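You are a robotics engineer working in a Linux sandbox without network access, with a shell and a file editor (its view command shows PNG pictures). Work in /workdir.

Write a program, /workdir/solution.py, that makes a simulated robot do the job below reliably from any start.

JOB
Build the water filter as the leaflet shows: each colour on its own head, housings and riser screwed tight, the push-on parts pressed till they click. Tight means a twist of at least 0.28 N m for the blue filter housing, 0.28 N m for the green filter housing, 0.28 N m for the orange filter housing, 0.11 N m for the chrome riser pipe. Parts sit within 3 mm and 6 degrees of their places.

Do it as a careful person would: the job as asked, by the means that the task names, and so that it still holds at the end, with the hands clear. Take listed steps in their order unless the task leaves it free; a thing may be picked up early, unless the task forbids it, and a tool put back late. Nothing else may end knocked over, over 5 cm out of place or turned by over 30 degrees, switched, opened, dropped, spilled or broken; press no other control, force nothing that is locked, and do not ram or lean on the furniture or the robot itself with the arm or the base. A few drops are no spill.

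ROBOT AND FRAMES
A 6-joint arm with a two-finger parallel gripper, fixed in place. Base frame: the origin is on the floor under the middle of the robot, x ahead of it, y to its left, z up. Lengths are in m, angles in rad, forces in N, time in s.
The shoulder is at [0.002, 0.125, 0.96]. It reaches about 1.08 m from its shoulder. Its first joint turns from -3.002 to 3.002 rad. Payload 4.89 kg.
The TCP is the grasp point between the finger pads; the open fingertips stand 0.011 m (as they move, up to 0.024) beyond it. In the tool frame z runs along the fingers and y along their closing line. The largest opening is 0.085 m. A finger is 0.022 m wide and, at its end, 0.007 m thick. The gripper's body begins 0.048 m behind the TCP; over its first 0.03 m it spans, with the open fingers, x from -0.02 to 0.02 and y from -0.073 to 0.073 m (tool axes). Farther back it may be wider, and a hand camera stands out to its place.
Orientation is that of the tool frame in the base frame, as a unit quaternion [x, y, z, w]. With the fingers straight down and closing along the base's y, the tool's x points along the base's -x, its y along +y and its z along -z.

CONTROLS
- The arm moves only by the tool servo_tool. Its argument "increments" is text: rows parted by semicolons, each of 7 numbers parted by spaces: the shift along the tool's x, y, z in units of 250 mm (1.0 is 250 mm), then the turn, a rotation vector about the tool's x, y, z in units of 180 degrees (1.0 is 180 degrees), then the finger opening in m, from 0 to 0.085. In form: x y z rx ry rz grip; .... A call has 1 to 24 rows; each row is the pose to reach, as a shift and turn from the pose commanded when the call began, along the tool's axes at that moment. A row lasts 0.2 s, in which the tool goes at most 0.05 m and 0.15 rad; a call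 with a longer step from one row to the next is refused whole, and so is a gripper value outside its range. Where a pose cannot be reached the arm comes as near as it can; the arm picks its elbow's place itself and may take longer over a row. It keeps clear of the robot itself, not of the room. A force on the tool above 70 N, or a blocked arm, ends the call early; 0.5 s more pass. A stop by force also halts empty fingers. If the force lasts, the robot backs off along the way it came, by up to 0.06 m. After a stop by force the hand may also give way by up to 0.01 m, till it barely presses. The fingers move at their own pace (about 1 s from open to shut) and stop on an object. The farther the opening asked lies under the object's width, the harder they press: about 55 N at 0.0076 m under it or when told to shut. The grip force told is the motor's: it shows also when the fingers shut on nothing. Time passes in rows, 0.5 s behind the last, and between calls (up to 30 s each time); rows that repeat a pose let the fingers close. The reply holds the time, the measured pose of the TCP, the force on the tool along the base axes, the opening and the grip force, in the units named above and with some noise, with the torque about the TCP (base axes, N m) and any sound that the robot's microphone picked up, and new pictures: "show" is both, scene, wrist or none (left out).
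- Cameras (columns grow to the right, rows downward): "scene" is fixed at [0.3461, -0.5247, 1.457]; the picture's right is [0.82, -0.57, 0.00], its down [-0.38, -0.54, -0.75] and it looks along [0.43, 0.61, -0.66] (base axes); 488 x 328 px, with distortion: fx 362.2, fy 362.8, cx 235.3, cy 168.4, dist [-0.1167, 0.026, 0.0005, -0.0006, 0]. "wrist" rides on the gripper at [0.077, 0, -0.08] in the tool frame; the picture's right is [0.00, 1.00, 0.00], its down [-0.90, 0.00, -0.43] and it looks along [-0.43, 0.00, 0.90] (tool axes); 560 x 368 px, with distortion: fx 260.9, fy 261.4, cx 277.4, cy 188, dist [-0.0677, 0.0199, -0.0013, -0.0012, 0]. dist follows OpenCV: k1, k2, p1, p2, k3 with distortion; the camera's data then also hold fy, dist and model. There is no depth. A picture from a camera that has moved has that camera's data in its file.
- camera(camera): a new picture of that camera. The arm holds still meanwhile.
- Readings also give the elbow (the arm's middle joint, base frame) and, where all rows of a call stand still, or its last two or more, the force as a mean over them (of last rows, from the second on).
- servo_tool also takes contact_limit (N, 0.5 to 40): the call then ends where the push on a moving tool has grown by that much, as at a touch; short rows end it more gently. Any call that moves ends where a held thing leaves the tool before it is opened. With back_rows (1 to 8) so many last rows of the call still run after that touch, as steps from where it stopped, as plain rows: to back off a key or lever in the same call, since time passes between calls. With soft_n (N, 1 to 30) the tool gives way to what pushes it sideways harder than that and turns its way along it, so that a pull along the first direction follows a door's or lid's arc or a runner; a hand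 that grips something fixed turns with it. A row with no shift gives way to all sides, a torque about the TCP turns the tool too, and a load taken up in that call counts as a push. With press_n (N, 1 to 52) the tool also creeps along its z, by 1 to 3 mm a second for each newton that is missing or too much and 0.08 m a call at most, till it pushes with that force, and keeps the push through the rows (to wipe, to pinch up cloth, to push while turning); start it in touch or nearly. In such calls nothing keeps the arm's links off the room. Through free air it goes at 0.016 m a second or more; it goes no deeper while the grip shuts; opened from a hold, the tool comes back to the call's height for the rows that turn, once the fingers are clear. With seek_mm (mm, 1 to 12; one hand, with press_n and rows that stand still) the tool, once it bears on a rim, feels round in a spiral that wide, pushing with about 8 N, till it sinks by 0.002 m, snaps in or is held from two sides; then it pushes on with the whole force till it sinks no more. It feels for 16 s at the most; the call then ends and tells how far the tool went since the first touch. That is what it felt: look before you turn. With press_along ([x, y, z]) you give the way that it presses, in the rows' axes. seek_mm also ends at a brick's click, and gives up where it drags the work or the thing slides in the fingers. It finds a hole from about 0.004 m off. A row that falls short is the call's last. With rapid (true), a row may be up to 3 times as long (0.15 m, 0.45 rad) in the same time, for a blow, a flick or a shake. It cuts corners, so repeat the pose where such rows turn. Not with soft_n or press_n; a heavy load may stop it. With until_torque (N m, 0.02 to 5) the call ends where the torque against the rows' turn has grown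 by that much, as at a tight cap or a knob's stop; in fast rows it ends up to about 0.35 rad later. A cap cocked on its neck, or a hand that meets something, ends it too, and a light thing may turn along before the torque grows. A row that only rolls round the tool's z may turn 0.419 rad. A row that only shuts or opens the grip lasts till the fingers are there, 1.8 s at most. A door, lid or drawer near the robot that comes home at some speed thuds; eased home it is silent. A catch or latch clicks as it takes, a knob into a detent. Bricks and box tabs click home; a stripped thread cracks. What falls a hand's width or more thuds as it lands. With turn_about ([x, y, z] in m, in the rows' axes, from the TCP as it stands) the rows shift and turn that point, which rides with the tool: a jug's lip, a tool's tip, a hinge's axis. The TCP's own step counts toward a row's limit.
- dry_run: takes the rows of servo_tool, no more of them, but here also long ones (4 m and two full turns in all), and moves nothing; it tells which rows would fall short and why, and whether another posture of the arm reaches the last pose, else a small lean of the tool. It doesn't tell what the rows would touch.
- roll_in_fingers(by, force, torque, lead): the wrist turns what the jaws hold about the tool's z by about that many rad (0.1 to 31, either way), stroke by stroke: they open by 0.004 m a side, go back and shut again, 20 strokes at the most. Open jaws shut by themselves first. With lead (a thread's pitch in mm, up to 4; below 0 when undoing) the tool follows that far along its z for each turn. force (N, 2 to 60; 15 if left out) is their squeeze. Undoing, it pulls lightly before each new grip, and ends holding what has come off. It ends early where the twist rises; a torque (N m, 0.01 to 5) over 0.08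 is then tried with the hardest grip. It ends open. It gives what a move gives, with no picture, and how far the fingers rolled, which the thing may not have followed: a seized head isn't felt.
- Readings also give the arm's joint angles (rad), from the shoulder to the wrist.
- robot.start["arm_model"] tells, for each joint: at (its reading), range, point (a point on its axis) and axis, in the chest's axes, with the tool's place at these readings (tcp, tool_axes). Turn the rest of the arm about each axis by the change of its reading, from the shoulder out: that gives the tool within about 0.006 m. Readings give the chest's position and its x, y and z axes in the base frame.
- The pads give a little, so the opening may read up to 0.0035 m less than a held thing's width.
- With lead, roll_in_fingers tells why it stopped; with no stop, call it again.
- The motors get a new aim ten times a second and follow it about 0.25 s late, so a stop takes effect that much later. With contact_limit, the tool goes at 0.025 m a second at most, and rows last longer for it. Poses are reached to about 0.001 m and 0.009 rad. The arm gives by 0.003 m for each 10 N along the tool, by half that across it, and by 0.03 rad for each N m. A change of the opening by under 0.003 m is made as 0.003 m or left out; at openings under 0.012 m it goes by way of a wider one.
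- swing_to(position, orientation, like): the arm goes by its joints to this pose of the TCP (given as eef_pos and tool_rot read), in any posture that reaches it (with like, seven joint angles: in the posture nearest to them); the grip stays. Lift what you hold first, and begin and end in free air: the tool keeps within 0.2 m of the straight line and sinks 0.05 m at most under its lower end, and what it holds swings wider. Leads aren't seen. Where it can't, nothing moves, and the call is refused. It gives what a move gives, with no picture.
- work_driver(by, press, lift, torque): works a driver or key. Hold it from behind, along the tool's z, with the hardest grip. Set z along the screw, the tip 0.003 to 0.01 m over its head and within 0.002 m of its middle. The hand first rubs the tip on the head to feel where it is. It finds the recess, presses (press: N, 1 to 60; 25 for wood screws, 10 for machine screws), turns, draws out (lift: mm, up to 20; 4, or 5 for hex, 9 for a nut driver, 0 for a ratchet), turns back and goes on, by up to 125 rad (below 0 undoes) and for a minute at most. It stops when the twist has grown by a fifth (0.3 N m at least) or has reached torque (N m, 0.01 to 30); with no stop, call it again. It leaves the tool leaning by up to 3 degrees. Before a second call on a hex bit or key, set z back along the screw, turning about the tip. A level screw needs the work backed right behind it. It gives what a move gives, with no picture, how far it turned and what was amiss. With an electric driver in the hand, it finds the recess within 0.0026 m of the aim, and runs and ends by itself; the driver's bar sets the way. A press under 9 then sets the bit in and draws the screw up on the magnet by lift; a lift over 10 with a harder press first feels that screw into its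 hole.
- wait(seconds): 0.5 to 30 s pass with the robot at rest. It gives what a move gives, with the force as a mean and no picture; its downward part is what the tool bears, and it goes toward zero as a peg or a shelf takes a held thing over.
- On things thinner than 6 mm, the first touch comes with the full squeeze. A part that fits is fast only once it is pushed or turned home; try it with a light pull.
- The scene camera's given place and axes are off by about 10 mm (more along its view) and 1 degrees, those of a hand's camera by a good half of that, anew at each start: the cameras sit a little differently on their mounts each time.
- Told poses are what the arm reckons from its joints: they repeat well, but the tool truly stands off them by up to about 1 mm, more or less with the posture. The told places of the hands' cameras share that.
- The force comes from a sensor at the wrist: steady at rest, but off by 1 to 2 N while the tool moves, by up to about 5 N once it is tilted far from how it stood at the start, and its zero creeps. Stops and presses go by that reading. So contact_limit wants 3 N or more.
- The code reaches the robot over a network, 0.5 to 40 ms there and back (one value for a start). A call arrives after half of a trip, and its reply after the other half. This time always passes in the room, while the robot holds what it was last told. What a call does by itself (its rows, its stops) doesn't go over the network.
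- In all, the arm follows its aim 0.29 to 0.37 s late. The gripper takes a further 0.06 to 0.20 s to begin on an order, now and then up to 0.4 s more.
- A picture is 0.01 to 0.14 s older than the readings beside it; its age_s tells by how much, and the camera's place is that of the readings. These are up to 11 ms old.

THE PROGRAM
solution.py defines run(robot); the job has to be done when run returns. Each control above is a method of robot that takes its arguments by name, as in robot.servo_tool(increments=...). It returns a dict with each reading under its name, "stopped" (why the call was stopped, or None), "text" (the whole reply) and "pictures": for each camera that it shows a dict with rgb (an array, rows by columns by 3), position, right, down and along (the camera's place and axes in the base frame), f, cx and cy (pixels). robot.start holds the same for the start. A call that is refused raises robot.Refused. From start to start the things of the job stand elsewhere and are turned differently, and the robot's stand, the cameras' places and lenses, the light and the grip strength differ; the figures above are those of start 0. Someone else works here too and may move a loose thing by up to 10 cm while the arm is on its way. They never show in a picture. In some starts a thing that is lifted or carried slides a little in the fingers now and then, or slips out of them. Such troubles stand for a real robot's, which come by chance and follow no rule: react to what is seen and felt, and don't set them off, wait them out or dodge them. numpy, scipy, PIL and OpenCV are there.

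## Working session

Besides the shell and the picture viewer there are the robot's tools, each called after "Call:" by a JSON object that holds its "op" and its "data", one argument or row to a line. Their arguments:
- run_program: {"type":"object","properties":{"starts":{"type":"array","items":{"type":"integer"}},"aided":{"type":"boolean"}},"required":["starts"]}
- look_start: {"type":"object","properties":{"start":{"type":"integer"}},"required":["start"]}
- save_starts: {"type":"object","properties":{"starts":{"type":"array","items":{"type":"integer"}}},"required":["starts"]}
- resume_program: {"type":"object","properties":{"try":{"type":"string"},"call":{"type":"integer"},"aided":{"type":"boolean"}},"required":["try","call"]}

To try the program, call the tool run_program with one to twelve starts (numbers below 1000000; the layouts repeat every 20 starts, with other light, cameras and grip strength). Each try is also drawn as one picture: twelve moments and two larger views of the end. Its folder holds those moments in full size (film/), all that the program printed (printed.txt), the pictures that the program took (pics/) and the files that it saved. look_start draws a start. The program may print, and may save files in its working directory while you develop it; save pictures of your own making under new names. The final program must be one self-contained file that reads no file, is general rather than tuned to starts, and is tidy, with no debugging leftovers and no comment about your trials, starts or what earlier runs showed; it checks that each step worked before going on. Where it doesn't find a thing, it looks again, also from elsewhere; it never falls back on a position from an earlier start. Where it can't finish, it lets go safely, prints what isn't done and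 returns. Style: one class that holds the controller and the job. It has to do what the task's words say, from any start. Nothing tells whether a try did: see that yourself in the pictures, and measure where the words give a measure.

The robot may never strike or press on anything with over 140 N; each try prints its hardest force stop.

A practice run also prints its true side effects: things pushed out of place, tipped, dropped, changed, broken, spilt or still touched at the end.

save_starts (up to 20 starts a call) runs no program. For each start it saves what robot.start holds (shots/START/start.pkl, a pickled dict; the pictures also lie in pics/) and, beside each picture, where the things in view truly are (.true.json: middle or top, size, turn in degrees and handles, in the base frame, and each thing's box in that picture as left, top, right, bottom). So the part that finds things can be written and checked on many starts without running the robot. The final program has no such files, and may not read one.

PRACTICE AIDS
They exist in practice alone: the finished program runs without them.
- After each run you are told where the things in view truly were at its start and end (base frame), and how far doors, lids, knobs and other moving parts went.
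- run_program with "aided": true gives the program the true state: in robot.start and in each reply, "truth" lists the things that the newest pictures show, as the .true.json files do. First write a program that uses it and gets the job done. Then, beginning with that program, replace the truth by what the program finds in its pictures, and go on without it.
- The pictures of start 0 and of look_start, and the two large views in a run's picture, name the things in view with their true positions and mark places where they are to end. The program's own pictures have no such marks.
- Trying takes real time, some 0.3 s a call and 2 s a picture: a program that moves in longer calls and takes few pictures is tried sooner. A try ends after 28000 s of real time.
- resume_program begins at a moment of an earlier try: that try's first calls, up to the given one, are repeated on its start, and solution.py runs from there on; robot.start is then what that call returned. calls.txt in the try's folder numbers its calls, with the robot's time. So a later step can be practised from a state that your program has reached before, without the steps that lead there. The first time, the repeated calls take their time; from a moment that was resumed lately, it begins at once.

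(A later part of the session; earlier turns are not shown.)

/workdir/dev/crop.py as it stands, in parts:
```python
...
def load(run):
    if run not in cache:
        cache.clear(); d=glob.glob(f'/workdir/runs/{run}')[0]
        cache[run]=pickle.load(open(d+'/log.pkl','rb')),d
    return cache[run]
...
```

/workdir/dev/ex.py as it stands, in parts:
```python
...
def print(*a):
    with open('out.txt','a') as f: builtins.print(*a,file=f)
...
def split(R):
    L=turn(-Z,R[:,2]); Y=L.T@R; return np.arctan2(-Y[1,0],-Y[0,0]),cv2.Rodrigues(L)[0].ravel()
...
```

```bash
cd /workdir; python - <<'E'
import pickle
L=pickle.load(open('runs/029_start14/log.pkl','rb'))
for i,(n,k,r) in enumerate(L):
    if r.get('stopped') and 'force' in str(r['stopped']).lower()+'' or ('70 N' in r['text']): print(i,n,str(k)[:200],r['stopped'],r['force'], r['text'][:300])
import collections
print(collections.Counter(str(r.get('stopped')) for n,k,r in L))
for i,(n,k,r) in enumerate(L):
    if n=='roll_in_fingers': print(i,k,[l for l in r['text'].split('\n') if 'roll' in l or 'twist' in l or 'heard' in l], r.get('moment'))
E
```

```text
135 servo_tool {'increments': '0.000089 0.014569 0.062320 -0.000000 -0.000000 -0.000000 0.000000; 0.000089 0.014569 0.062320 -0.000000 -0.000000 -0.000000 0.000000', 'contact_limit': 3.5} stopped in row 2: the force on the tool changed by as much as was asked; the commanded pose now lies on the row's line, as far along as the tool got [-0.3, 0.8, 2.2] clock: 246.8
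eef_pos: [0.5781, 0.1052, 0.7591]
tool_rot: [-0.098, 0.989, -0.114, 0.012]
force: [-0.3, 0.8, 2.2]
moment: [-0.08, -0.02, 0.02]
opening: 0.0347
finger_force: 62.5
joint angles: [0.049, 0.525, 0.0, 2.077, 2.639, 1.796, -0.152]
elbow: [0.273, 0.0169, 1.3279]
joints allow a turn about the 
534 servo_tool {'increments': '-0.001095 0.000493 0.027908 -0.000273 -0.000575 -0.000623 0.047500; -0.001095 0.000493 0.027908 -0.000273 -0.000575 -0.000623 0.047500', 'contact_limit': 4} stopped in row 2: the force on the tool changed by as much as was asked; the commanded pose now lies on the row's line, as far along as the tool got [-0.9, -1.1, 1.2] clock: 855.0
eef_pos: [0.7097, 0.2004, 0.7946]
tool_rot: [0.43, 0.903, 0.0, -0.001]
force: [-0.9, -1.1, 1.2]
moment: [0.06, 0.0, -0.01]
opening: 0.048
finger_force: 0.6
joint angles: [0.101, 0.682, 0.0, 1.592, 2.271, 1.571, 0.988]
elbow: [0.3261, 0.034, 1.2901]
joints allow a turn about the tool's z
676 servo_tool {'increments': '0.001225 -0.000357 0.029503 0.001160 0.001518 0.000670 0.047500; 0.001225 -0.000357 0.029503 0.001160 0.001518 0.000670 0.047500', 'contact_limit': 4} stopped in row 2: the force on the tool changed by as much as was asked; the commanded pose now lies on the row's line, as far along as the tool got [0.1, 0.0, 0.5] clock: 1072.4
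eef_pos: [0.7099, 0.1172, 0.7951]
tool_rot: [0.609, 0.793, 0.0, -0.004]
force: [0.1, 0.0, 0.5]
moment: [-0.02, 0.03, 0.0]
opening: 0.0471
finger_force: 0.5
joint angles: [-0.028, 0.648, 0.0, 1.655, 2.293, 1.566, 1.283]
elbow: [0.3159, 0.0002, 1.2988]
joints allow a turn about the tool'
732 servo_tool {'increments': '0.045033 0.000281 0.045474 -0.000000 -0.000000 -0.000000 0.000000; 0.045033 0.000281 0.045474 -0.000000 -0.000000 -0.000000 0.000000', 'contact_limit': 3.5} stopped in row 2: the force on the tool changed by as much as was asked; the commanded pose now lies on the row's line, as far along as the tool got [-1.7, -0.2, -1.4] clock: 1159.0
eef_pos: [0.5698, 0.2696, 0.807]
tool_rot: [0.037, 0.924, -0.018, 0.381]
force: [-1.7, -0.2, -1.4]
moment: [-0.04, -0.52, 0.04]
opening: 0.0347
finger_force: 58.7
joint angles: [0.389, 0.661, 0.0, 2.257, 3.643, 1.901, 0.344]
elbow: [0.2991, 0.1061, 1.295]
joints allow a turn about the 
864 servo_tool {'increments': '0.000364 0.000279 0.007196 0.000000 0.000000 0.000000 0.000000; 0.000364 0.000279 0.007196 0.000000 0.000000 0.000000 0.000000'} stopped in row 2: the force on the tool passed its limit at 70 N (the readings are from after the stop); the commanded pose is now the measured one [0.4, 0.2, 2.5] clock: 1345.7
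eef_pos: [0.7121, 0.2004, 0.8788]
tool_rot: [-0.001, 1.0, 0.0, 0.001]
force: [0.4, 0.2, 2.5]
moment: [-0.03, -0.02, -0.02]
opening: 0.0
finger_force: 53.0
joint angles: [0.101, 0.571, 0.0, 1.527, 2.1, 1.573, 0.098]
elbow: [0.2879, 0.0301, 1.3183]
joints allow a turn about the tool's z 
865 servo_tool {'increments': '0.006721 -0.000386 -0.040014 0.001271 0.001911 -0.000001 0.000000; 0.006641 -0.000387 -0.080013 0.001271 0.001911 -0.000001 0.000000; 0.006561 -0.000387 -0.120013 0.001271 0.001911 -0. None [-0.1, 0.1, 0.5] clock: 1347.2
eef_pos: [0.7107, 0.2006, 0.9085]
tool_rot: [-0.002, 1.0, -0.002, -0.003]
force: [-0.1, 0.1, 0.5]
moment: [-0.01, -0.03, -0.03]
opening: 0.0
finger_force: 51.3
joint angles: [0.101, 0.538, 0.0, 1.494, 2.025, 1.573, 0.099]
elbow: [0.2761, 0.029, 1.3251]
joints allow a turn about the too
866 servo_tool {'increments': '0.000000 0.000000 0.000000 -0.000000 -0.000000 0.000000 0.085000; 0.000000 0.000000 0.000000 -0.000000 -0.000000 0.000000 0.085000; -0.004591 0.003912 -0.013729 -0.000128 -0.000221 -0. None [0.1, -0.7, 0.5] clock: 1351.8
eef_pos: [0.7208, 0.2095, 0.9393]
tool_rot: [-0.525, 0.851, -0.003, 0.001]
force: [0.1, -0.7, 0.5]
mean force: [-0.19, -0.62, 0.47]
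moment: [0.09, -0.02, -0.02]
opening: 0.0853
finger_force: 0.1
joint angles: [0.113, 0.532, 0.0, 1.419, 1.955, 1.574, -0.991]
elbow: [0.2728, 0.032, 1.326
868 servo_tool {'increments': '0.000000 -0.000000 0.000000 -0.000000 -0.000000 0.000000 0.085000; 0.000000 -0.000000 0.000000 0.000000 0.000000 0.000000 0.085000; 0.005580 -0.004028 0.000036 -0.000221 -0.000038 0.03 None [-0.5, 0.2, 0.5] clock: 1355.4
eef_pos: [0.7238, 0.1948, 0.9392]
tool_rot: [-0.003, 1.0, 0.0, 0.002]
force: [-0.5, 0.2, 0.5]
mean force: [-0.48, 0.23, 0.44]
moment: [-0.02, -0.08, -0.04]
opening: 0.0853
finger_force: 0.0
joint angles: [0.091, 0.527, 0.0, 1.426, 1.957, 1.573, 0.084]
elbow: [0.2731, 0.026, 1.3271]
joi
870 servo_tool {'increments': '0.000000 -0.000000 0.000000 -0.000000 0.000000 0.000000 0.085000; 0.000000 -0.000000 0.000000 0.000000 -0.000000 -0.000000 0.085000; 0.005922 -0.004148 -0.000065 0.000008 0.000141 0.03 None [-0.4, 0.0, 1.1] clock: 1358.9
eef_pos: [0.7099, 0.185, 0.9392]
tool_rot: [0.522, 0.853, -0.001, -0.006]
force: [-0.4, 0.0, 1.1]
mean force: [-0.29, 0.01, 0.79]
moment: [0.0, -0.07, 0.01]
opening: 0.0853
finger_force: 0.0
joint angles: [0.075, 0.497, 0.0, 1.47, 1.958, 1.566, 1.173]
elbow: [0.2619, 0.0219, 1.3331]
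jo
872 servo_tool {'increments': '0.000000 0.000000 0.000000 -0.000000 -0.000000 0.000000 0.085000; 0.000000 0.000000 0.000000 0.000000 0.000000 0.000000 0.085000; 0.166172 0.023453 0.021526 -0.000317 -0.000366 -0.0000 None [-0.3, -0.3, 0.5] clock: 1363.2
eef_pos: [0.6009, 0.5027, 0.8979]
tool_rot: [0.522, 0.853, 0.0, 0.004]
force: [-0.3, -0.3, 0.5]
mean force: [-0.26, 0.1, 0.53]
moment: [0.04, -0.07, -0.03]
opening: 0.0853
finger_force: 0.1
joint angles: [0.569, 0.672, 0.0, 1.3, 1.977, 1.578, 1.667]
elbow: [0.2791, 0.148, 1.2929]
joint
874 servo_tool {'increments': '-0.000000 0.000000 -0.000000 0.000000 0.000000 0.000000 0.085000; -0.000000 0.000000 -0.000000 -0.000000 -0.000000 0.000000 0.085000; 0.001014 0.006406 -0.000395 0.000133 0.000250 -0.0 None [-0.5, -0.3, 0.3] clock: 1366.7
eef_pos: [0.6131, 0.5113, 0.8984]
tool_rot: [-0.003, 1.0, 0.0, 0.002]
force: [-0.5, -0.3, 0.3]
mean force: [-0.26, -0.13, 0.41]
moment: [0.04, -0.09, -0.03]
opening: 0.0853
finger_force: 0.1
joint angles: [0.567, 0.705, 0.0, 1.239, 1.948, 1.573, 0.564]
elbow: [0.289, 0.1541, 1.2841]
jo
876 servo_tool {'increments': '0.000000 0.000000 -0.000000 -0.000000 0.000000 0.000000 0.085000; 0.000000 0.000000 -0.000000 0.000000 -0.000000 -0.000000 0.085000; 0.001067 0.006828 -0.000197 -0.000009 0.000141 -0.0 None [0.0, -0.2, 0.6] clock: 1370.2
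eef_pos: [0.6111, 0.5264, 0.8987]
tool_rot: [-0.522, 0.853, 0.003, -0.001]
force: [0.0, -0.2, 0.6]
mean force: [-0.08, -0.3, 0.6]
moment: [0.02, -0.02, -0.01]
opening: 0.0853
finger_force: 0.1
joint angles: [0.583, 0.728, 0.0, 1.197, 1.925, 1.566, -0.515]
elbow: [0.2922, 0.162, 1.277]

878 servo_tool {'increments': '0.000000 0.000000 0.000000 0.000000 0.000000 -0.000000 0.047000; 0.000000 0.000000 0.000000 0.000000 -0.000000 -0.000000 0.047000; 0.005980 0.002847 0.019173 0.000213 0.000017 0.038845 None [-0.3, -0.2, 1.3] clock: 1377.1
eef_pos: [0.5987, 0.517, 0.8561]
tool_rot: [-0.003, 1.0, 0.0, -0.001]
force: [-0.3, -0.2, 1.3]
mean force: [-0.22, -0.12, 0.94]
moment: [0.02, -0.06, -0.01]
opening: 0.0471
finger_force: 0.2
joint angles: [0.585, 0.735, 0.0, 1.304, 2.037, 1.569, 0.578]
elbow: [0.2942, 0.1632, 1.275]
jo
880 servo_tool {'increments': '-0.001749 0.002109 0.134067 -0.000188 -0.000668 0.001910 0.047000; -0.001749 0.002109 0.134067 -0.000188 -0.000668 0.001910 0.047000', 'contact_limit': 7} None [-0.3, -0.3, 1.0] clock: 1379.4
eef_pos: [0.5989, 0.5177, 0.8224]
tool_rot: [0.001, 1.0, 0.0, -0.002]
force: [-0.3, -0.3, 1.0]
moment: [0.05, -0.06, -0.02]
opening: 0.0471
finger_force: 0.1
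joint angles: [0.585, 0.777, 0.0, 1.326, 2.1, 1.569, 0.586]
elbow: [0.3039, 0.1699, 1.263]
joints allow a turn about the tool's 
881 servo_tool {'increments': '0.000000 0.000000 0.000000 0.000000 0.000000 0.000000 0.047000; 0.000000 0.000000 0.000000 0.000000 0.000000 0.000000 0.047000; 0.000000 0.000000 0.000000 0.000000 0.000000 0.000000 0. None [-0.4, -0.4, 0.9] clock: 1380.7
eef_pos: [0.5989, 0.5177, 0.8226]
tool_rot: [0.001, 1.0, 0.0, -0.002]
force: [-0.4, -0.4, 0.9]
mean force: [-0.38, -0.38, 1.03]
moment: [0.06, -0.09, -0.03]
opening: 0.0471
finger_force: 0.1
joint angles: [0.585, 0.777, 0.0, 1.326, 2.1, 1.569, 0.586]
elbow: [0.3039, 0.1699, 1.263]
join
882 servo_tool {'increments': '-0.000899 -0.000646 0.056067 -0.000188 -0.001304 -0.000637 0.047000; -0.000899 -0.000646 0.056067 -0.000188 -0.001304 -0.000637 0.047000', 'contact_limit': 7} None [-0.3, -0.4, 0.9] clock: 1382.1
eef_pos: [0.5989, 0.5177, 0.8086]
tool_rot: [0.001, 1.0, 0.002, 0.003]
force: [-0.3, -0.4, 0.9]
moment: [0.06, -0.04, -0.01]
opening: 0.0471
finger_force: 0.0
joint angles: [0.586, 0.791, 0.0, 1.342, 2.14, 1.573, 0.588]
elbow: [0.3079, 0.173, 1.2591]
joints allow a turn about the tool'
883 servo_tool {'increments': '-0.000405 -0.000388 0.000043 0.000651 0.001127 -0.000382 0.047000; -0.000405 -0.000388 0.000043 0.000651 0.001127 -0.000382 0.047000'} None [-0.1, -0.4, 0.8] clock: 1383.1
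eef_pos: [0.5989, 0.5177, 0.8087]
tool_rot: [0.001, 1.0, 0.002, 0.003]
force: [-0.1, -0.4, 0.8]
moment: [0.06, -0.02, -0.01]
opening: 0.0471
finger_force: 0.1
joint angles: [0.585, 0.791, 0.0, 1.342, 2.14, 1.573, 0.588]
elbow: [0.3079, 0.173, 1.2591]
joints allow a turn about the tool'
884 servo_tool {'increments': '-0.000403 -0.000389 0.000283 0.000651 0.001127 -0.000382 0.047000; -0.000403 -0.000389 0.000283 0.000651 0.001127 -0.000382 0.047000'} None [-0.3, 0.1, 0.6] clock: 1384.1
eef_pos: [0.5994, 0.5182, 0.8081]
tool_rot: [0.001, 1.0, -0.003, 0.0]
force: [-0.3, 0.1, 0.6]
moment: [0.01, -0.07, 0.0]
opening: 0.0471
finger_force: 0.0
joint angles: [0.586, 0.796, 0.0, 1.33, 2.121, 1.578, 0.59]
elbow: [0.3091, 0.1742, 1.257]
joints allow a turn about the tool's z o
885 servo_tool {'increments': '0.000793 -0.001597 -0.001148 -0.001259 -0.000019 -0.000382 0.047000; 0.000793 -0.001597 -0.001148 -0.001259 -0.000019 -0.000382 0.047000'} None [-0.2, -0.1, 0.5] clock: 1385.2
eef_pos: [0.5993, 0.5169, 0.8091]
tool_rot: [0.001, 1.0, 0.001, -0.002]
force: [-0.2, -0.1, 0.5]
moment: [0.01, -0.06, -0.01]
opening: 0.0471
finger_force: 0.0
joint angles: [0.583, 0.792, 0.0, 1.337, 2.126, 1.569, 0.585]
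elbow: [0.309, 0.172, 1.2581]
joints allow a turn about the tool
886 servo_tool {'increments': '0.000000 0.000000 0.000000 0.000000 0.000000 0.000000 0.000000; 0.000000 0.000000 0.000000 0.000000 0.000000 0.000000 0.000000; 0.000000 0.000000 0.000000 0.000000 0.000000 0.000000 0. None [0.4, -0.2, 0.8] clock: 1387.0
eef_pos: [0.5993, 0.5169, 0.8093]
tool_rot: [-0.003, 1.0, 0.001, -0.001]
force: [0.4, -0.2, 0.8]
mean force: [0.16, -0.17, 0.67]
moment: [0.02, -0.02, 0.0]
opening: 0.0344
finger_force: 63.2
joint angles: [0.583, 0.792, 0.0, 1.337, 2.128, 1.569, 0.578]
elbow: [0.3089, 0.172, 1.259]
joi
887 servo_tool {'increments': '0.000175 0.000177 -0.088000 0.000000 -0.000000 -0.000000 0.000000; 0.000175 0.000177 -0.088000 0.000000 -0.000000 -0.000000 0.000000', 'contact_limit': 12} None [0.0, 0.1, -0.7] clock: 1388.7
eef_pos: [0.5992, 0.517, 0.8302]
tool_rot: [-0.003, 1.0, 0.001, -0.001]
force: [0.0, 0.1, -0.7]
moment: [-0.03, -0.02, -0.03]
opening: 0.0344
finger_force: 63.0
joint angles: [0.583, 0.764, 0.0, 1.323, 2.086, 1.569, 0.578]
elbow: [0.302, 0.168, 1.2661]
joints allow a turn about the too
888 servo_tool {'increments': '0.000319 0.000321 -0.159999 0.000000 -0.000000 -0.000000 0.000000; 0.000638 0.000642 -0.319999 0.000000 -0.000000 -0.000000 0.000000; 0.000957 0.000963 -0.479998 0.000000 -0.000000 -0. None [-0.6, -0.4, 0.4] clock: 1393.3
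eef_pos: [0.709, 0.1164, 0.9033]
tool_rot: [0.002, 1.0, -0.002, -0.001]
force: [-0.6, -0.4, 0.4]
moment: [0.05, -0.11, -0.02]
opening: 0.0344
finger_force: 63.4
joint angles: [-0.026, 0.496, 0.0, 1.576, 2.072, 1.574, -0.023]
elbow: [0.262, 0.0022, 1.3339]
joints allow a turn about the 
890 servo_tool {'increments': '-0.004273 0.001461 0.142093 -0.001716 0.000668 -0.001883 0.000000; -0.004273 0.001461 0.142093 -0.001716 0.000668 -0.001883 0.000000', 'contact_limit': 7} None [-0.1, -0.2, 0.1] clock: 1395.6
eef_pos: [0.71, 0.1165, 0.8682]
tool_rot: [-0.003, 1.0, 0.003, -0.002]
force: [-0.1, -0.2, 0.1]
moment: [0.02, -0.05, -0.01]
opening: 0.0344
finger_force: 62.8
joint angles: [-0.028, 0.541, 0.0, 1.606, 2.143, 1.566, -0.033]
elbow: [0.279, 0.0011, 1.324]
joints allow a turn about the to
891 servo_tool {'increments': '-0.000002 0.000280 0.001025 0.000877 0.000019 0.000784 0.000000; -0.000002 0.000280 0.001025 0.000877 0.000019 0.000784 0.000000'} None [0.1, -0.3, 0.2] clock: 1396.6
eef_pos: [0.71, 0.1166, 0.868]
tool_rot: [-0.003, 1.0, 0.003, -0.002]
force: [0.1, -0.3, 0.2]
moment: [0.04, -0.01, -0.02]
opening: 0.0344
finger_force: 62.3
joint angles: [-0.028, 0.541, 0.0, 1.606, 2.143, 1.566, -0.033]
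elbow: [0.279, 0.0011, 1.324]
joints allow a turn about the tool
892 servo_tool {'increments': '0.000001 0.000043 0.000544 0.000877 0.000019 0.000784 0.000000; 0.000001 0.000043 0.000544 0.000877 0.000019 0.000784 0.000000'} None [-0.4, 0.1, 0.2] clock: 1397.7
eef_pos: [0.7101, 0.1169, 0.8677]
tool_rot: [0.002, 1.0, -0.002, -0.001]
force: [-0.4, 0.1, 0.2]
moment: [-0.01, -0.08, -0.01]
opening: 0.0344
finger_force: 63.0
joint angles: [-0.024, 0.541, 0.0, 1.607, 2.147, 1.574, -0.021]
elbow: [0.279, 0.0011, 1.324]
joints allow a turn about the 
893 servo_tool {'increments': '0.000241 -0.000676 -0.000173 -0.001029 0.000401 -0.001130 0.000000; 0.000241 -0.000676 -0.000173 -0.001029 0.000401 -0.001130 0.000000'} None [-0.7, -0.2, 0.2] clock: 1398.7
eef_pos: [0.7101, 0.1168, 0.8674]
tool_rot: [-0.003, 1.0, 0.003, -0.002]
force: [-0.7, -0.2, 0.2]
moment: [0.02, -0.11, 0.0]
opening: 0.0344
finger_force: 63.0
joint angles: [-0.028, 0.541, 0.0, 1.607, 2.145, 1.566, -0.033]
elbow: [0.279, 0.0011, 1.324]
joints allow a turn about the to
895 servo_tool {'increments': '-0.000358 -0.002768 0.000255 0.000688 -0.000376 0.001210 0.000000; -0.000358 -0.002768 0.000255 0.000688 -0.000376 0.001210 0.000000', 'contact_limit': 7} None [-0.2, 0.3, 0.2] clock: 1400.1
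eef_pos: [0.7102, 0.1161, 0.8672]
tool_rot: [0.002, 1.0, -0.002, -0.001]
force: [-0.2, 0.3, 0.2]
moment: [-0.04, -0.04, -0.02]
opening: 0.0344
finger_force: 62.9
joint angles: [-0.026, 0.543, 0.0, 1.607, 2.149, 1.574, -0.023]
elbow: [0.279, 0.0011, 1.324]
joints allow a turn about the 
896 servo_tool {'increments': '0.000016 0.000020 -0.000316 -0.001495 0.000158 -0.001186 0.000000; 0.000016 0.000020 -0.000316 -0.001495 0.000158 -0.001186 0.000000'} None [-0.2, 0.3, 0.3] clock: 1401.1
eef_pos: [0.7102, 0.1161, 0.867]
tool_rot: [-0.003, 1.0, 0.003, -0.002]
force: [-0.2, 0.3, 0.3]
moment: [-0.05, -0.06, -0.01]
opening: 0.0344
< truncated lines 285-4680 >
...08, 0.02]
opening: 0.0248
finger_force: 63.3
joint angles: [-0.124, 0.424, 0.0, 1.66, 2.087, 1.569, -0.101]
elbow: [0.235, -0.015, 1.347]
joints allow a turn about the tool
1420 servo_tool {'increments': '0.000000 0.000000 0.000000 0.000000 0.000000 0.000000 0.037000; 0.000000 0.000000 0.000000 0.000000 0.000000 0.000000 0.037000; 0.000000 0.000000 0.000000 0.000000 0.000000 0.000000 0. None [-0.2, -1.0, 0.7] clock: 2452.6
eef_pos: [0.6885, 0.0578, 0.9125]
tool_rot: [0.011, 1.0, 0.001, 0.001]
force: [-0.2, -1.0, 0.7]
mean force: [-0.31, -0.8, 0.83]
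moment: [0.16, -0.07, 0.0]
opening: 0.0369
finger_force: 0.1
joint angles: [-0.124, 0.424, 0.0, 1.66, 2.087, 1.569, -0.101]
elbow: [0.235, -0.015, 1.347]
join
1421 servo_tool {'increments': '0.000000 -0.000000 -0.047000 -0.000000 -0.000000 0.000000 0.037000; -0.000000 -0.000000 -0.094000 -0.000000 -0.000000 0.000000 0.037000; 0.000000 0.000000 -0.141000 -0.000000 -0.000000 None [-0.5, -0.4, 0.0] clock: 2454.2
eef_pos: [0.6883, 0.0579, 0.9591]
tool_rot: [0.011, 1.0, 0.001, 0.001]
force: [-0.5, -0.4, 0.0]
moment: [0.08, -0.1, -0.02]
opening: 0.0369
finger_force: 0.2
joint angles: [-0.124, 0.375, 0.0, 1.6, 1.977, 1.569, -0.101]
elbow: [0.215, -0.0121, 1.3548]
joints allow a turn about the tool
1422 servo_tool {'increments': '-0.000000 0.000000 0.000000 0.000000 0.000000 -0.000000 0.085000; -0.000000 0.000000 0.000000 -0.000000 -0.000000 0.000000 0.085000; -0.002098 -0.008237 -0.019340 0.000076 0.000066 0.0 None [0.1, -0.3, 0.2] clock: 2458.5
eef_pos: [0.6927, 0.039, 1.0025]
tool_rot: [0.522, 0.853, 0.0, 0.0]
force: [0.1, -0.3, 0.2]
mean force: [-0.19, -0.28, 0.14]
moment: [0.07, 0.01, -0.01]
opening: 0.0853
finger_force: 0.0
joint angles: [-0.152, 0.347, 0.0, 1.52, 1.868, 1.571, 0.948]
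elbow: [0.2039, -0.015, 1.3592]
joint
1424 servo_tool {'increments': '0.000000 -0.000000 0.000000 0.000000 0.000000 0.000000 0.085000; 0.000000 -0.000000 0.000000 0.000000 0.000000 0.000000 0.085000; 0.002620 0.009367 -0.000039 0.000000 0.000000 -0.03884 None [-0.6, -0.5, 0.3] clock: 2462.1
eef_pos: [0.7088, 0.0536, 1.0028]
tool_rot: [0.003, 1.0, -0.001, -0.001]
force: [-0.6, -0.5, 0.3]
mean force: [-0.42, -0.39, 0.21]
moment: [0.1, -0.11, 0.0]
opening: 0.0853
finger_force: 0.1
joint angles: [-0.124, 0.387, 0.0, 1.463, 1.85, 1.573, -0.117]
elbow: [0.2211, -0.013, 1.3529]

1426 servo_tool {'increments': '-0.000000 0.000000 0.000000 -0.000000 -0.000000 -0.000000 0.085000; -0.000000 0.000000 0.000000 -0.000000 -0.000000 0.000000 0.085000; 0.002592 0.009488 0.000081 -0.000067 -0.000075 -0 None [0.0, -0.5, 0.4] clock: 2465.6
eef_pos: [0.703, 0.0749, 1.0023]
tool_rot: [-0.524, 0.852, 0.001, -0.001]
force: [0.0, -0.5, 0.4]
mean force: [-0.1, -0.45, 0.38]
moment: [0.1, -0.03, -0.02]
opening: 0.0853
finger_force: 0.1
joint angles: [-0.093, 0.38, 0.0, 1.475, 1.852, 1.569, -1.197]
elbow: [0.218, -0.008, 1.355]
j
1428 servo_tool {'increments': '0.000000 0.000000 0.000000 0.000000 -0.000000 -0.000000 0.014000; 0.000000 0.000000 0.000000 0.000000 -0.000000 0.000000 0.014000; 0.008894 0.002547 0.004521 0.000096 -0.000029 0.03901 None [0.0, -0.3, 0.2] clock: 2472.3
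eef_pos: [0.6887, 0.0598, 0.9925]
tool_rot: [0.0, 1.0, 0.002, 0.001]
force: [0.0, -0.3, 0.2]
mean force: [-0.02, -0.16, 0.34]
moment: [0.07, -0.04, -0.02]
opening: 0.0136
finger_force: 0.0
joint angles: [-0.12, 0.349, 0.0, 1.546, 1.897, 1.567, -0.12]
elbow: [0.2049, -0.0109, 1.3589]
jo
1430 servo_tool {'increments': '0.000156 -0.001864 0.181363 0.001273 0.000637 -0.000008 0.014000; 0.000156 -0.001864 0.181363 0.001273 0.000637 -0.000008 0.014000', 'contact_limit': 7} None [0.0, -0.5, 0.8] clock: 2475.1
eef_pos: [0.689, 0.0594, 0.9468]
tool_rot: [0.0, 1.0, 0.002, 0.001]
force: [0.0, -0.5, 0.8]
moment: [0.09, -0.03, 0.0]
opening: 0.0136
finger_force: 0.0
joint angles: [-0.122, 0.389, 0.0, 1.616, 2.005, 1.567, -0.122]
elbow: [0.2209, -0.013, 1.353]
joints allow a turn about the tool's z
1431 servo_tool {'increments': '0.000594 0.000280 -0.000859 0.000764 0.000382 -0.000005 0.014000; 0.000594 0.000280 -0.000859 0.000764 0.000382 -0.000005 0.014000'} None [0.0, -0.9, 0.8] clock: 2476.1
eef_pos: [0.6889, 0.0595, 0.9468]
tool_rot: [0.0, 1.0, -0.002, 0.002]
force: [0.0, -0.9, 0.8]
moment: [0.15, -0.04, -0.01]
opening: 0.0136
finger_force: 0.1
joint angles: [-0.119, 0.387, 0.0, 1.618, 2.009, 1.574, -0.119]
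elbow: [0.2209, -0.0118, 1.3529]
joints allow a turn about the to
1432 servo_tool {'increments': '0.000353 0.000033 -0.000860 -0.000764 0.000764 -0.000005 0.014000; 0.000353 0.000033 -0.000860 -0.000764 0.000764 -0.000005 0.014000'} None [0.2, -0.7, 1.0] clock: 2477.2
eef_pos: [0.6889, 0.0595, 0.9468]
tool_rot: [0.0, 1.0, -0.002, 0.002]
force: [0.2, -0.7, 1.0]
moment: [0.14, 0.0, 0.0]
opening: 0.0136
finger_force: 0.0
joint angles: [-0.119, 0.387, 0.0, 1.616, 2.009, 1.574, -0.119]
elbow: [0.2209, -0.0118, 1.3529]
joints allow a turn about the tool's
1433 servo_tool {'increments': '0.000353 0.000033 -0.000860 -0.000764 0.000764 -0.000005 0.014000; 0.000353 0.000033 -0.000860 -0.000764 0.000764 -0.000005 0.014000'} None [0.1, -0.9, 0.2] clock: 2478.2
eef_pos: [0.6889, 0.0597, 0.9479]
tool_rot: [0.0, 1.0, 0.001, -0.003]
force: [0.1, -0.9, 0.2]
moment: [0.13, -0.02, -0.01]
opening: 0.0136
finger_force: 0.0
joint angles: [-0.12, 0.391, 0.0, 1.606, 1.991, 1.569, -0.12]
elbow: [0.222, -0.0118, 1.3529]
joints allow a turn about the tool'
1434 servo_tool {'increments': '0.000000 0.000000 0.000000 0.000000 0.000000 0.000000 0.014000; 0.000000 0.000000 0.000000 0.000000 0.000000 0.000000 0.014000; 0.000000 0.000000 0.000000 0.000000 0.000000 0.000000 0. None [-0.1, -0.7, 0.3] clock: 2479.4
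eef_pos: [0.6888, 0.0597, 0.9478]
tool_rot: [0.0, 1.0, 0.001, -0.003]
force: [-0.1, -0.7, 0.3]
mean force: [0.01, -0.91, 0.32]
moment: [0.1, -0.04, 0.0]
opening: 0.0136
finger_force: 0.1
joint angles: [-0.12, 0.391, 0.0, 1.606, 1.991, 1.569, -0.12]
elbow: [0.222, -0.0118, 1.3529]
joint
1435 servo_tool {'increments': '0.000010 0.000086 0.007201 0.000000 0.000000 0.000000 0.014000; 0.000010 0.000086 0.007201 0.000000 0.000000 0.000000 0.014000'} None [-0.1, -1.0, 0.8] clock: 2480.5
eef_pos: [0.689, 0.0594, 0.9457]
tool_rot: [0.0, 1.0, 0.001, -0.003]
force: [-0.1, -1.0, 0.8]
moment: [0.17, -0.05, 0.0]
opening: 0.0136
finger_force: 0.1
joint angles: [-0.12, 0.393, 0.0, 1.609, 1.995, 1.569, -0.12]
elbow: [0.2231, -0.0131, 1.3531]
joints allow a turn about the tool's
1436 servo_tool {'increments': '0.000010 -0.000058 0.007200 0.000000 0.000000 0.000000 0.014000; 0.000010 -0.000058 0.007200 0.000000 0.000000 0.000000 0.014000'} None [-0.1, -1.1, 1.1] clock: 2481.5
eef_pos: [0.6891, 0.0594, 0.9437]
tool_rot: [0.0, 1.0, 0.001, -0.003]
force: [-0.1, -1.1, 1.1]
moment: [0.17, -0.06, -0.01]
opening: 0.0136
finger_force: 0.0
joint angles: [-0.12, 0.396, 0.0, 1.611, 2.0, 1.569, -0.12]
elbow: [0.223, -0.0131, 1.3519]
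joints allow a turn about the tool's
1437 servo_tool {'increments': '0.000010 -0.000106 0.007200 0.000000 0.000000 0.000000 0.014000; 0.000010 -0.000106 0.007200 0.000000 0.000000 0.000000 0.014000'} None [-0.1, -0.5, 0.9] clock: 2482.6
eef_pos: [0.6889, 0.0594, 0.9415]
tool_rot: [0.0, 1.0, 0.001, -0.003]
force: [-0.1, -0.5, 0.9]
moment: [0.08, -0.04, 0.01]
opening: 0.0136
finger_force: 0.0
joint angles: [-0.12, 0.398, 0.0, 1.614, 2.005, 1.569, -0.12]
elbow: [0.224, -0.013, 1.3521]
joints allow a turn about the tool's
1438 servo_tool {'increments': '0.000010 0.000182 0.007201 0.000000 0.000000 0.000000 0.014000; 0.000010 0.000182 0.007201 0.000000 0.000000 0.000000 0.014000'} None [0.2, -1.0, 3.2] clock: 2483.6
eef_pos: [0.689, 0.0594, 0.9414]
tool_rot: [0.0, 1.0, 0.001, -0.003]
force: [0.2, -1.0, 3.2]
moment: [0.09, -0.03, 0.01]
opening: 0.0136
finger_force: 0.2
joint angles: [-0.12, 0.398, 0.0, 1.614, 2.005, 1.571, -0.12]
elbow: [0.224, -0.013, 1.3521]
joints allow a turn about the tool's z
1439 servo_tool {'increments': '-0.000134 -0.000058 0.007199 0.000000 0.000000 0.000000 0.014000; -0.000134 -0.000058 0.007199 0.000000 0.000000 0.000000 0.014000'} None [-0.4, -0.7, 7.4] clock: 2484.6
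eef_pos: [0.6891, 0.0593, 0.9412]
tool_rot: [0.0, 1.0, 0.0, -0.003]
force: [-0.4, -0.7, 7.4]
moment: [0.04, -0.06, 0.01]
opening: 0.0136
finger_force: 0.2
joint angles: [-0.119, 0.398, 0.0, 1.616, 2.009, 1.571, -0.12]
elbow: [0.224, -0.013, 1.3521]
joints allow a turn about the tool's 
1440 servo_tool {'increments': '0.000154 0.000101 0.007202 0.000000 0.000000 0.000000 0.014000; 0.000154 0.000101 0.007202 0.000000 0.000000 0.000000 0.014000'} None [-0.7, -0.8, 11.7] clock: 2485.7
eef_pos: [0.6894, 0.0592, 0.9412]
tool_rot: [0.0, 1.0, 0.0, -0.002]
force: [-0.7, -0.8, 11.7]
moment: [0.07, -0.03, 0.0]
opening: 0.0136
finger_force: 0.1
joint angles: [-0.119, 0.398, 0.0, 1.616, 2.009, 1.571, -0.12]
elbow: [0.2251, -0.013, 1.3518]
joints allow a turn about the tool's
1441 servo_tool {'increments': '0.000312 0.000053 0.007203 0.000000 0.000000 0.000000 0.014000; 0.000312 0.000053 0.007203 0.000000 0.000000 0.000000 0.014000'} None [0.2, -0.6, 14.3] clock: 2486.7
eef_pos: [0.6891, 0.059, 0.9411]
tool_rot: [0.0, 1.0, 0.0, -0.001]
force: [0.2, -0.6, 14.3]
moment: [0.09, -0.01, 0.01]
opening: 0.0136
finger_force: 0.1
joint angles: [-0.12, 0.398, 0.0, 1.618, 2.012, 1.571, -0.12]
elbow: [0.2241, -0.013, 1.352]
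joints allow a turn about the tool's z 
1442 servo_tool {'increments': '-0.000106 0.000149 0.007200 0.000000 0.000000 0.000000 0.014000; -0.000106 0.000149 0.007200 0.000000 0.000000 0.000000 0.014000'} None [-0.2, -0.6, 18.4] clock: 2487.8
eef_pos: [0.6894, 0.0592, 0.941]
tool_rot: [0.0, 1.0, -0.001, -0.001]
force: [-0.2, -0.6, 18.4]
moment: [0.06, 0.01, 0.01]
opening: 0.0136
finger_force: 0.0
joint angles: [-0.119, 0.398, 0.0, 1.616, 2.014, 1.573, -0.119]
elbow: [0.2252, -0.0131, 1.3519]
joints allow a turn about the to
1443 servo_tool {'increments': '0.000086 0.000163 0.007200 0.000000 0.000000 0.000000 0.014000; 0.000086 0.000163 0.007200 0.000000 0.000000 0.000000 0.014000'} None [-0.5, -1.1, 22.3] clock: 2488.8
eef_pos: [0.6898, 0.0592, 0.9411]
tool_rot: [0.0, 1.0, -0.001, 0.0]
force: [-0.5, -1.1, 22.3]
moment: [0.04, 0.05, 0.0]
opening: 0.0139
finger_force: 0.3
joint angles: [-0.119, 0.398, 0.0, 1.618, 2.016, 1.573, -0.119]
elbow: [0.2252, -0.0131, 1.3519]
joints allow a turn about the tool'
1444 servo_tool {'increments': '0.000245 -0.000077 0.007200 0.000000 0.000000 0.000000 0.014000; 0.000245 -0.000077 0.007200 0.000000 0.000000 0.000000 0.014000'} None [-2.2, 0.1, 23.0] clock: 2489.8
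eef_pos: [0.6892, 0.059, 0.9403]
tool_rot: [0.0, 1.0, -0.001, -0.001]
force: [-2.2, 0.1, 23.0]
moment: [0.01, 0.11, -0.02]
opening: 0.0139
finger_force: 1.3
joint angles: [-0.119, 0.4, 0.0, 1.62, 2.018, 1.573, -0.119]
elbow: [0.2252, -0.0131, 1.3519]
joints allow a turn about the tool'
1445 servo_tool {'increments': '0.001660 0.002740 -0.030002 -0.001273 0.001273 -0.000003 0.014000; 0.001750 0.002650 -0.075002 -0.001273 0.001273 -0.000003 0.014000; 0.001840 0.002560 -0.120002 -0.001273 0.001273 -0. None [-0.4, -0.3, 0.0] clock: 2491.7
eef_pos: [0.688, 0.0603, 0.9817]
tool_rot: [0.0, 1.0, 0.001, -0.003]
force: [-0.4, -0.3, 0.0]
moment: [0.06, -0.09, -0.01]
opening: 0.0136
finger_force: 0.0
joint angles: [-0.119, 0.36, 0.0, 1.559, 1.911, 1.569, -0.12]
elbow: [0.2091, -0.0108, 1.3579]
joints allow a turn about the tool
1446 servo_tool {'increments': '0.000000 0.000000 0.000000 0.000000 -0.000000 -0.000000 0.085000; 0.000000 0.000000 0.000000 0.000000 -0.000000 -0.000000 0.085000; -0.001982 -0.009483 -0.008759 0.000058 -0.000216 0.0 None [0.0, -0.4, 0.4] clock: 2496.2
eef_pos: [0.6935, 0.0385, 1.001]
tool_rot: [0.52, 0.854, 0.002, -0.002]
force: [0.0, -0.4, 0.4]
mean force: [-0.05, -0.13, 0.29]
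moment: [0.08, -0.02, 0.0]
opening: 0.0853
finger_force: 0.0
joint angles: [-0.155, 0.351, 0.0, 1.52, 1.869, 1.564, 0.941]
elbow: [0.205, -0.0161, 1.359]
joi
1448 servo_tool {'increments': '0.000000 -0.000000 0.000000 0.000000 -0.000000 0.000000 0.085000; 0.000000 -0.000000 0.000000 0.000000 -0.000000 -0.000000 0.085000; 0.002828 0.009134 -0.000123 0.000059 -0.000191 -0.0 None [-0.4, -0.5, 0.5] clock: 2499.7
eef_pos: [0.7083, 0.0536, 1.0018]
tool_rot: [0.002, 1.0, -0.001, -0.002]
force: [-0.4, -0.5, 0.5]
mean force: [-0.27, -0.56, 0.25]
moment: [0.08, -0.1, -0.01]
opening: 0.0853
finger_force: 0.0
joint angles: [-0.124, 0.387, 0.0, 1.464, 1.85, 1.573, -0.119]
elbow: [0.2209, -0.013, 1.3529
1450 servo_tool {'increments': '-0.000000 -0.000000 0.000000 -0.000000 -0.000000 -0.000000 0.085000; -0.000000 -0.000000 0.000000 -0.000000 -0.000000 -0.000000 0.085000; 0.002327 0.009381 0.000195 -0.000062 -0.000146 None [0.1, -0.7, 0.0] clock: 2503.2
eef_pos: [0.7035, 0.0741, 1.0016]
tool_rot: [-0.522, 0.853, -0.002, -0.001]
force: [0.1, -0.7, 0.0]
mean force: [0.08, -0.88, 0.26]
moment: [0.13, -0.02, -0.02]
opening: 0.0853
finger_force: 0.0
joint angles: [-0.093, 0.38, 0.0, 1.477, 1.857, 1.574, -1.19]
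elbow: [0.2181, -0.008, 1.355
1452 servo_tool {'increments': '0.000000 0.000000 0.000000 -0.000000 -0.000000 -0.000000 0.085000; 0.000000 0.000000 0.000000 0.000000 0.000000 -0.000000 0.085000; -0.003741 0.107023 -0.027041 -0.000092 -0.000129 0.0 None [0.6, -0.8, 0.0] clock: 2508.9
eef_pos: [0.4927, 0.192, 1.0615]
tool_rot: [0.0, 1.0, 0.002, 0.002]
force: [0.6, -0.8, 0.0]
mean force: [0.15, -0.56, 0.18]
moment: [0.15, 0.07, -0.02]
opening: 0.0853
finger_force: 0.1
joint angles: [0.127, -0.073, 0.0, 1.85, 1.782, 1.566, 0.127]
elbow: [0.028, 0.0032, 1.384]
joints a
Counter({'None': 1444, "stopped in row 2: the force on the tool changed by as much as was asked; the commanded pose now lies on the row's line, as far along as the tool got": 4, 'the twist at the wrist rose to the torque asked for': 4, 'stopped in row 2: the force on the tool passed its limit at 70 N (the readings are from after the stop); the commanded pose is now the measured one': 1})
984 {'by': 12.0, 'force': 15, 'torque': 0.16, 'lead': 1.5} ['fingers rolled: 12.008'] [0.05, -0.08, 0.01]
985 {'by': 12.0, 'force': 15, 'torque': 0.16, 'lead': 1.5} ['fingers rolled: 6.493', 'stopped: the twist at the wrist rose to the torque asked for'] [0.07, -0.14, -0.03]
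1062 {'by': 12.0, 'force': 25, 'torque': 0.4, 'lead': 3.0} ['fingers rolled: 12.008'] [0.13, -0.14, -0.02]
1063 {'by': 12.0, 'force': 25, 'torque': 0.4, 'lead': 3.0} ['fingers rolled: 0.663', 'stopped: the twist at the wrist rose to the torque asked for'] [0.04, -0.03, -0.06]
1133 {'by': 12.0, 'force': 25, 'torque': 0.4, 'lead': 3.0} ['fingers rolled: 12.008'] [0.05, -0.09, -0.01]
1134 {'by': 12.0, 'force': 25, 'torque': 0.4, 'lead': 3.0} ['fingers rolled: 0.506', 'stopped: the twist at the wrist rose to the torque asked for'] [0.04, -0.13, 0.0]
1212 {'by': 12.0, 'force': 25, 'torque': 0.4, 'lead': 3.0} ['fingers rolled: 12.008'] [0.13, -0.12, -0.01]
1213 {'by': 12.0, 'force': 25, 'torque': 0.4, 'lead': 3.0} ['fingers rolled: 0.663', 'stopped: the twist at the wrist rose to the torque asked for'] [0.12, -0.12, -0.02]
```

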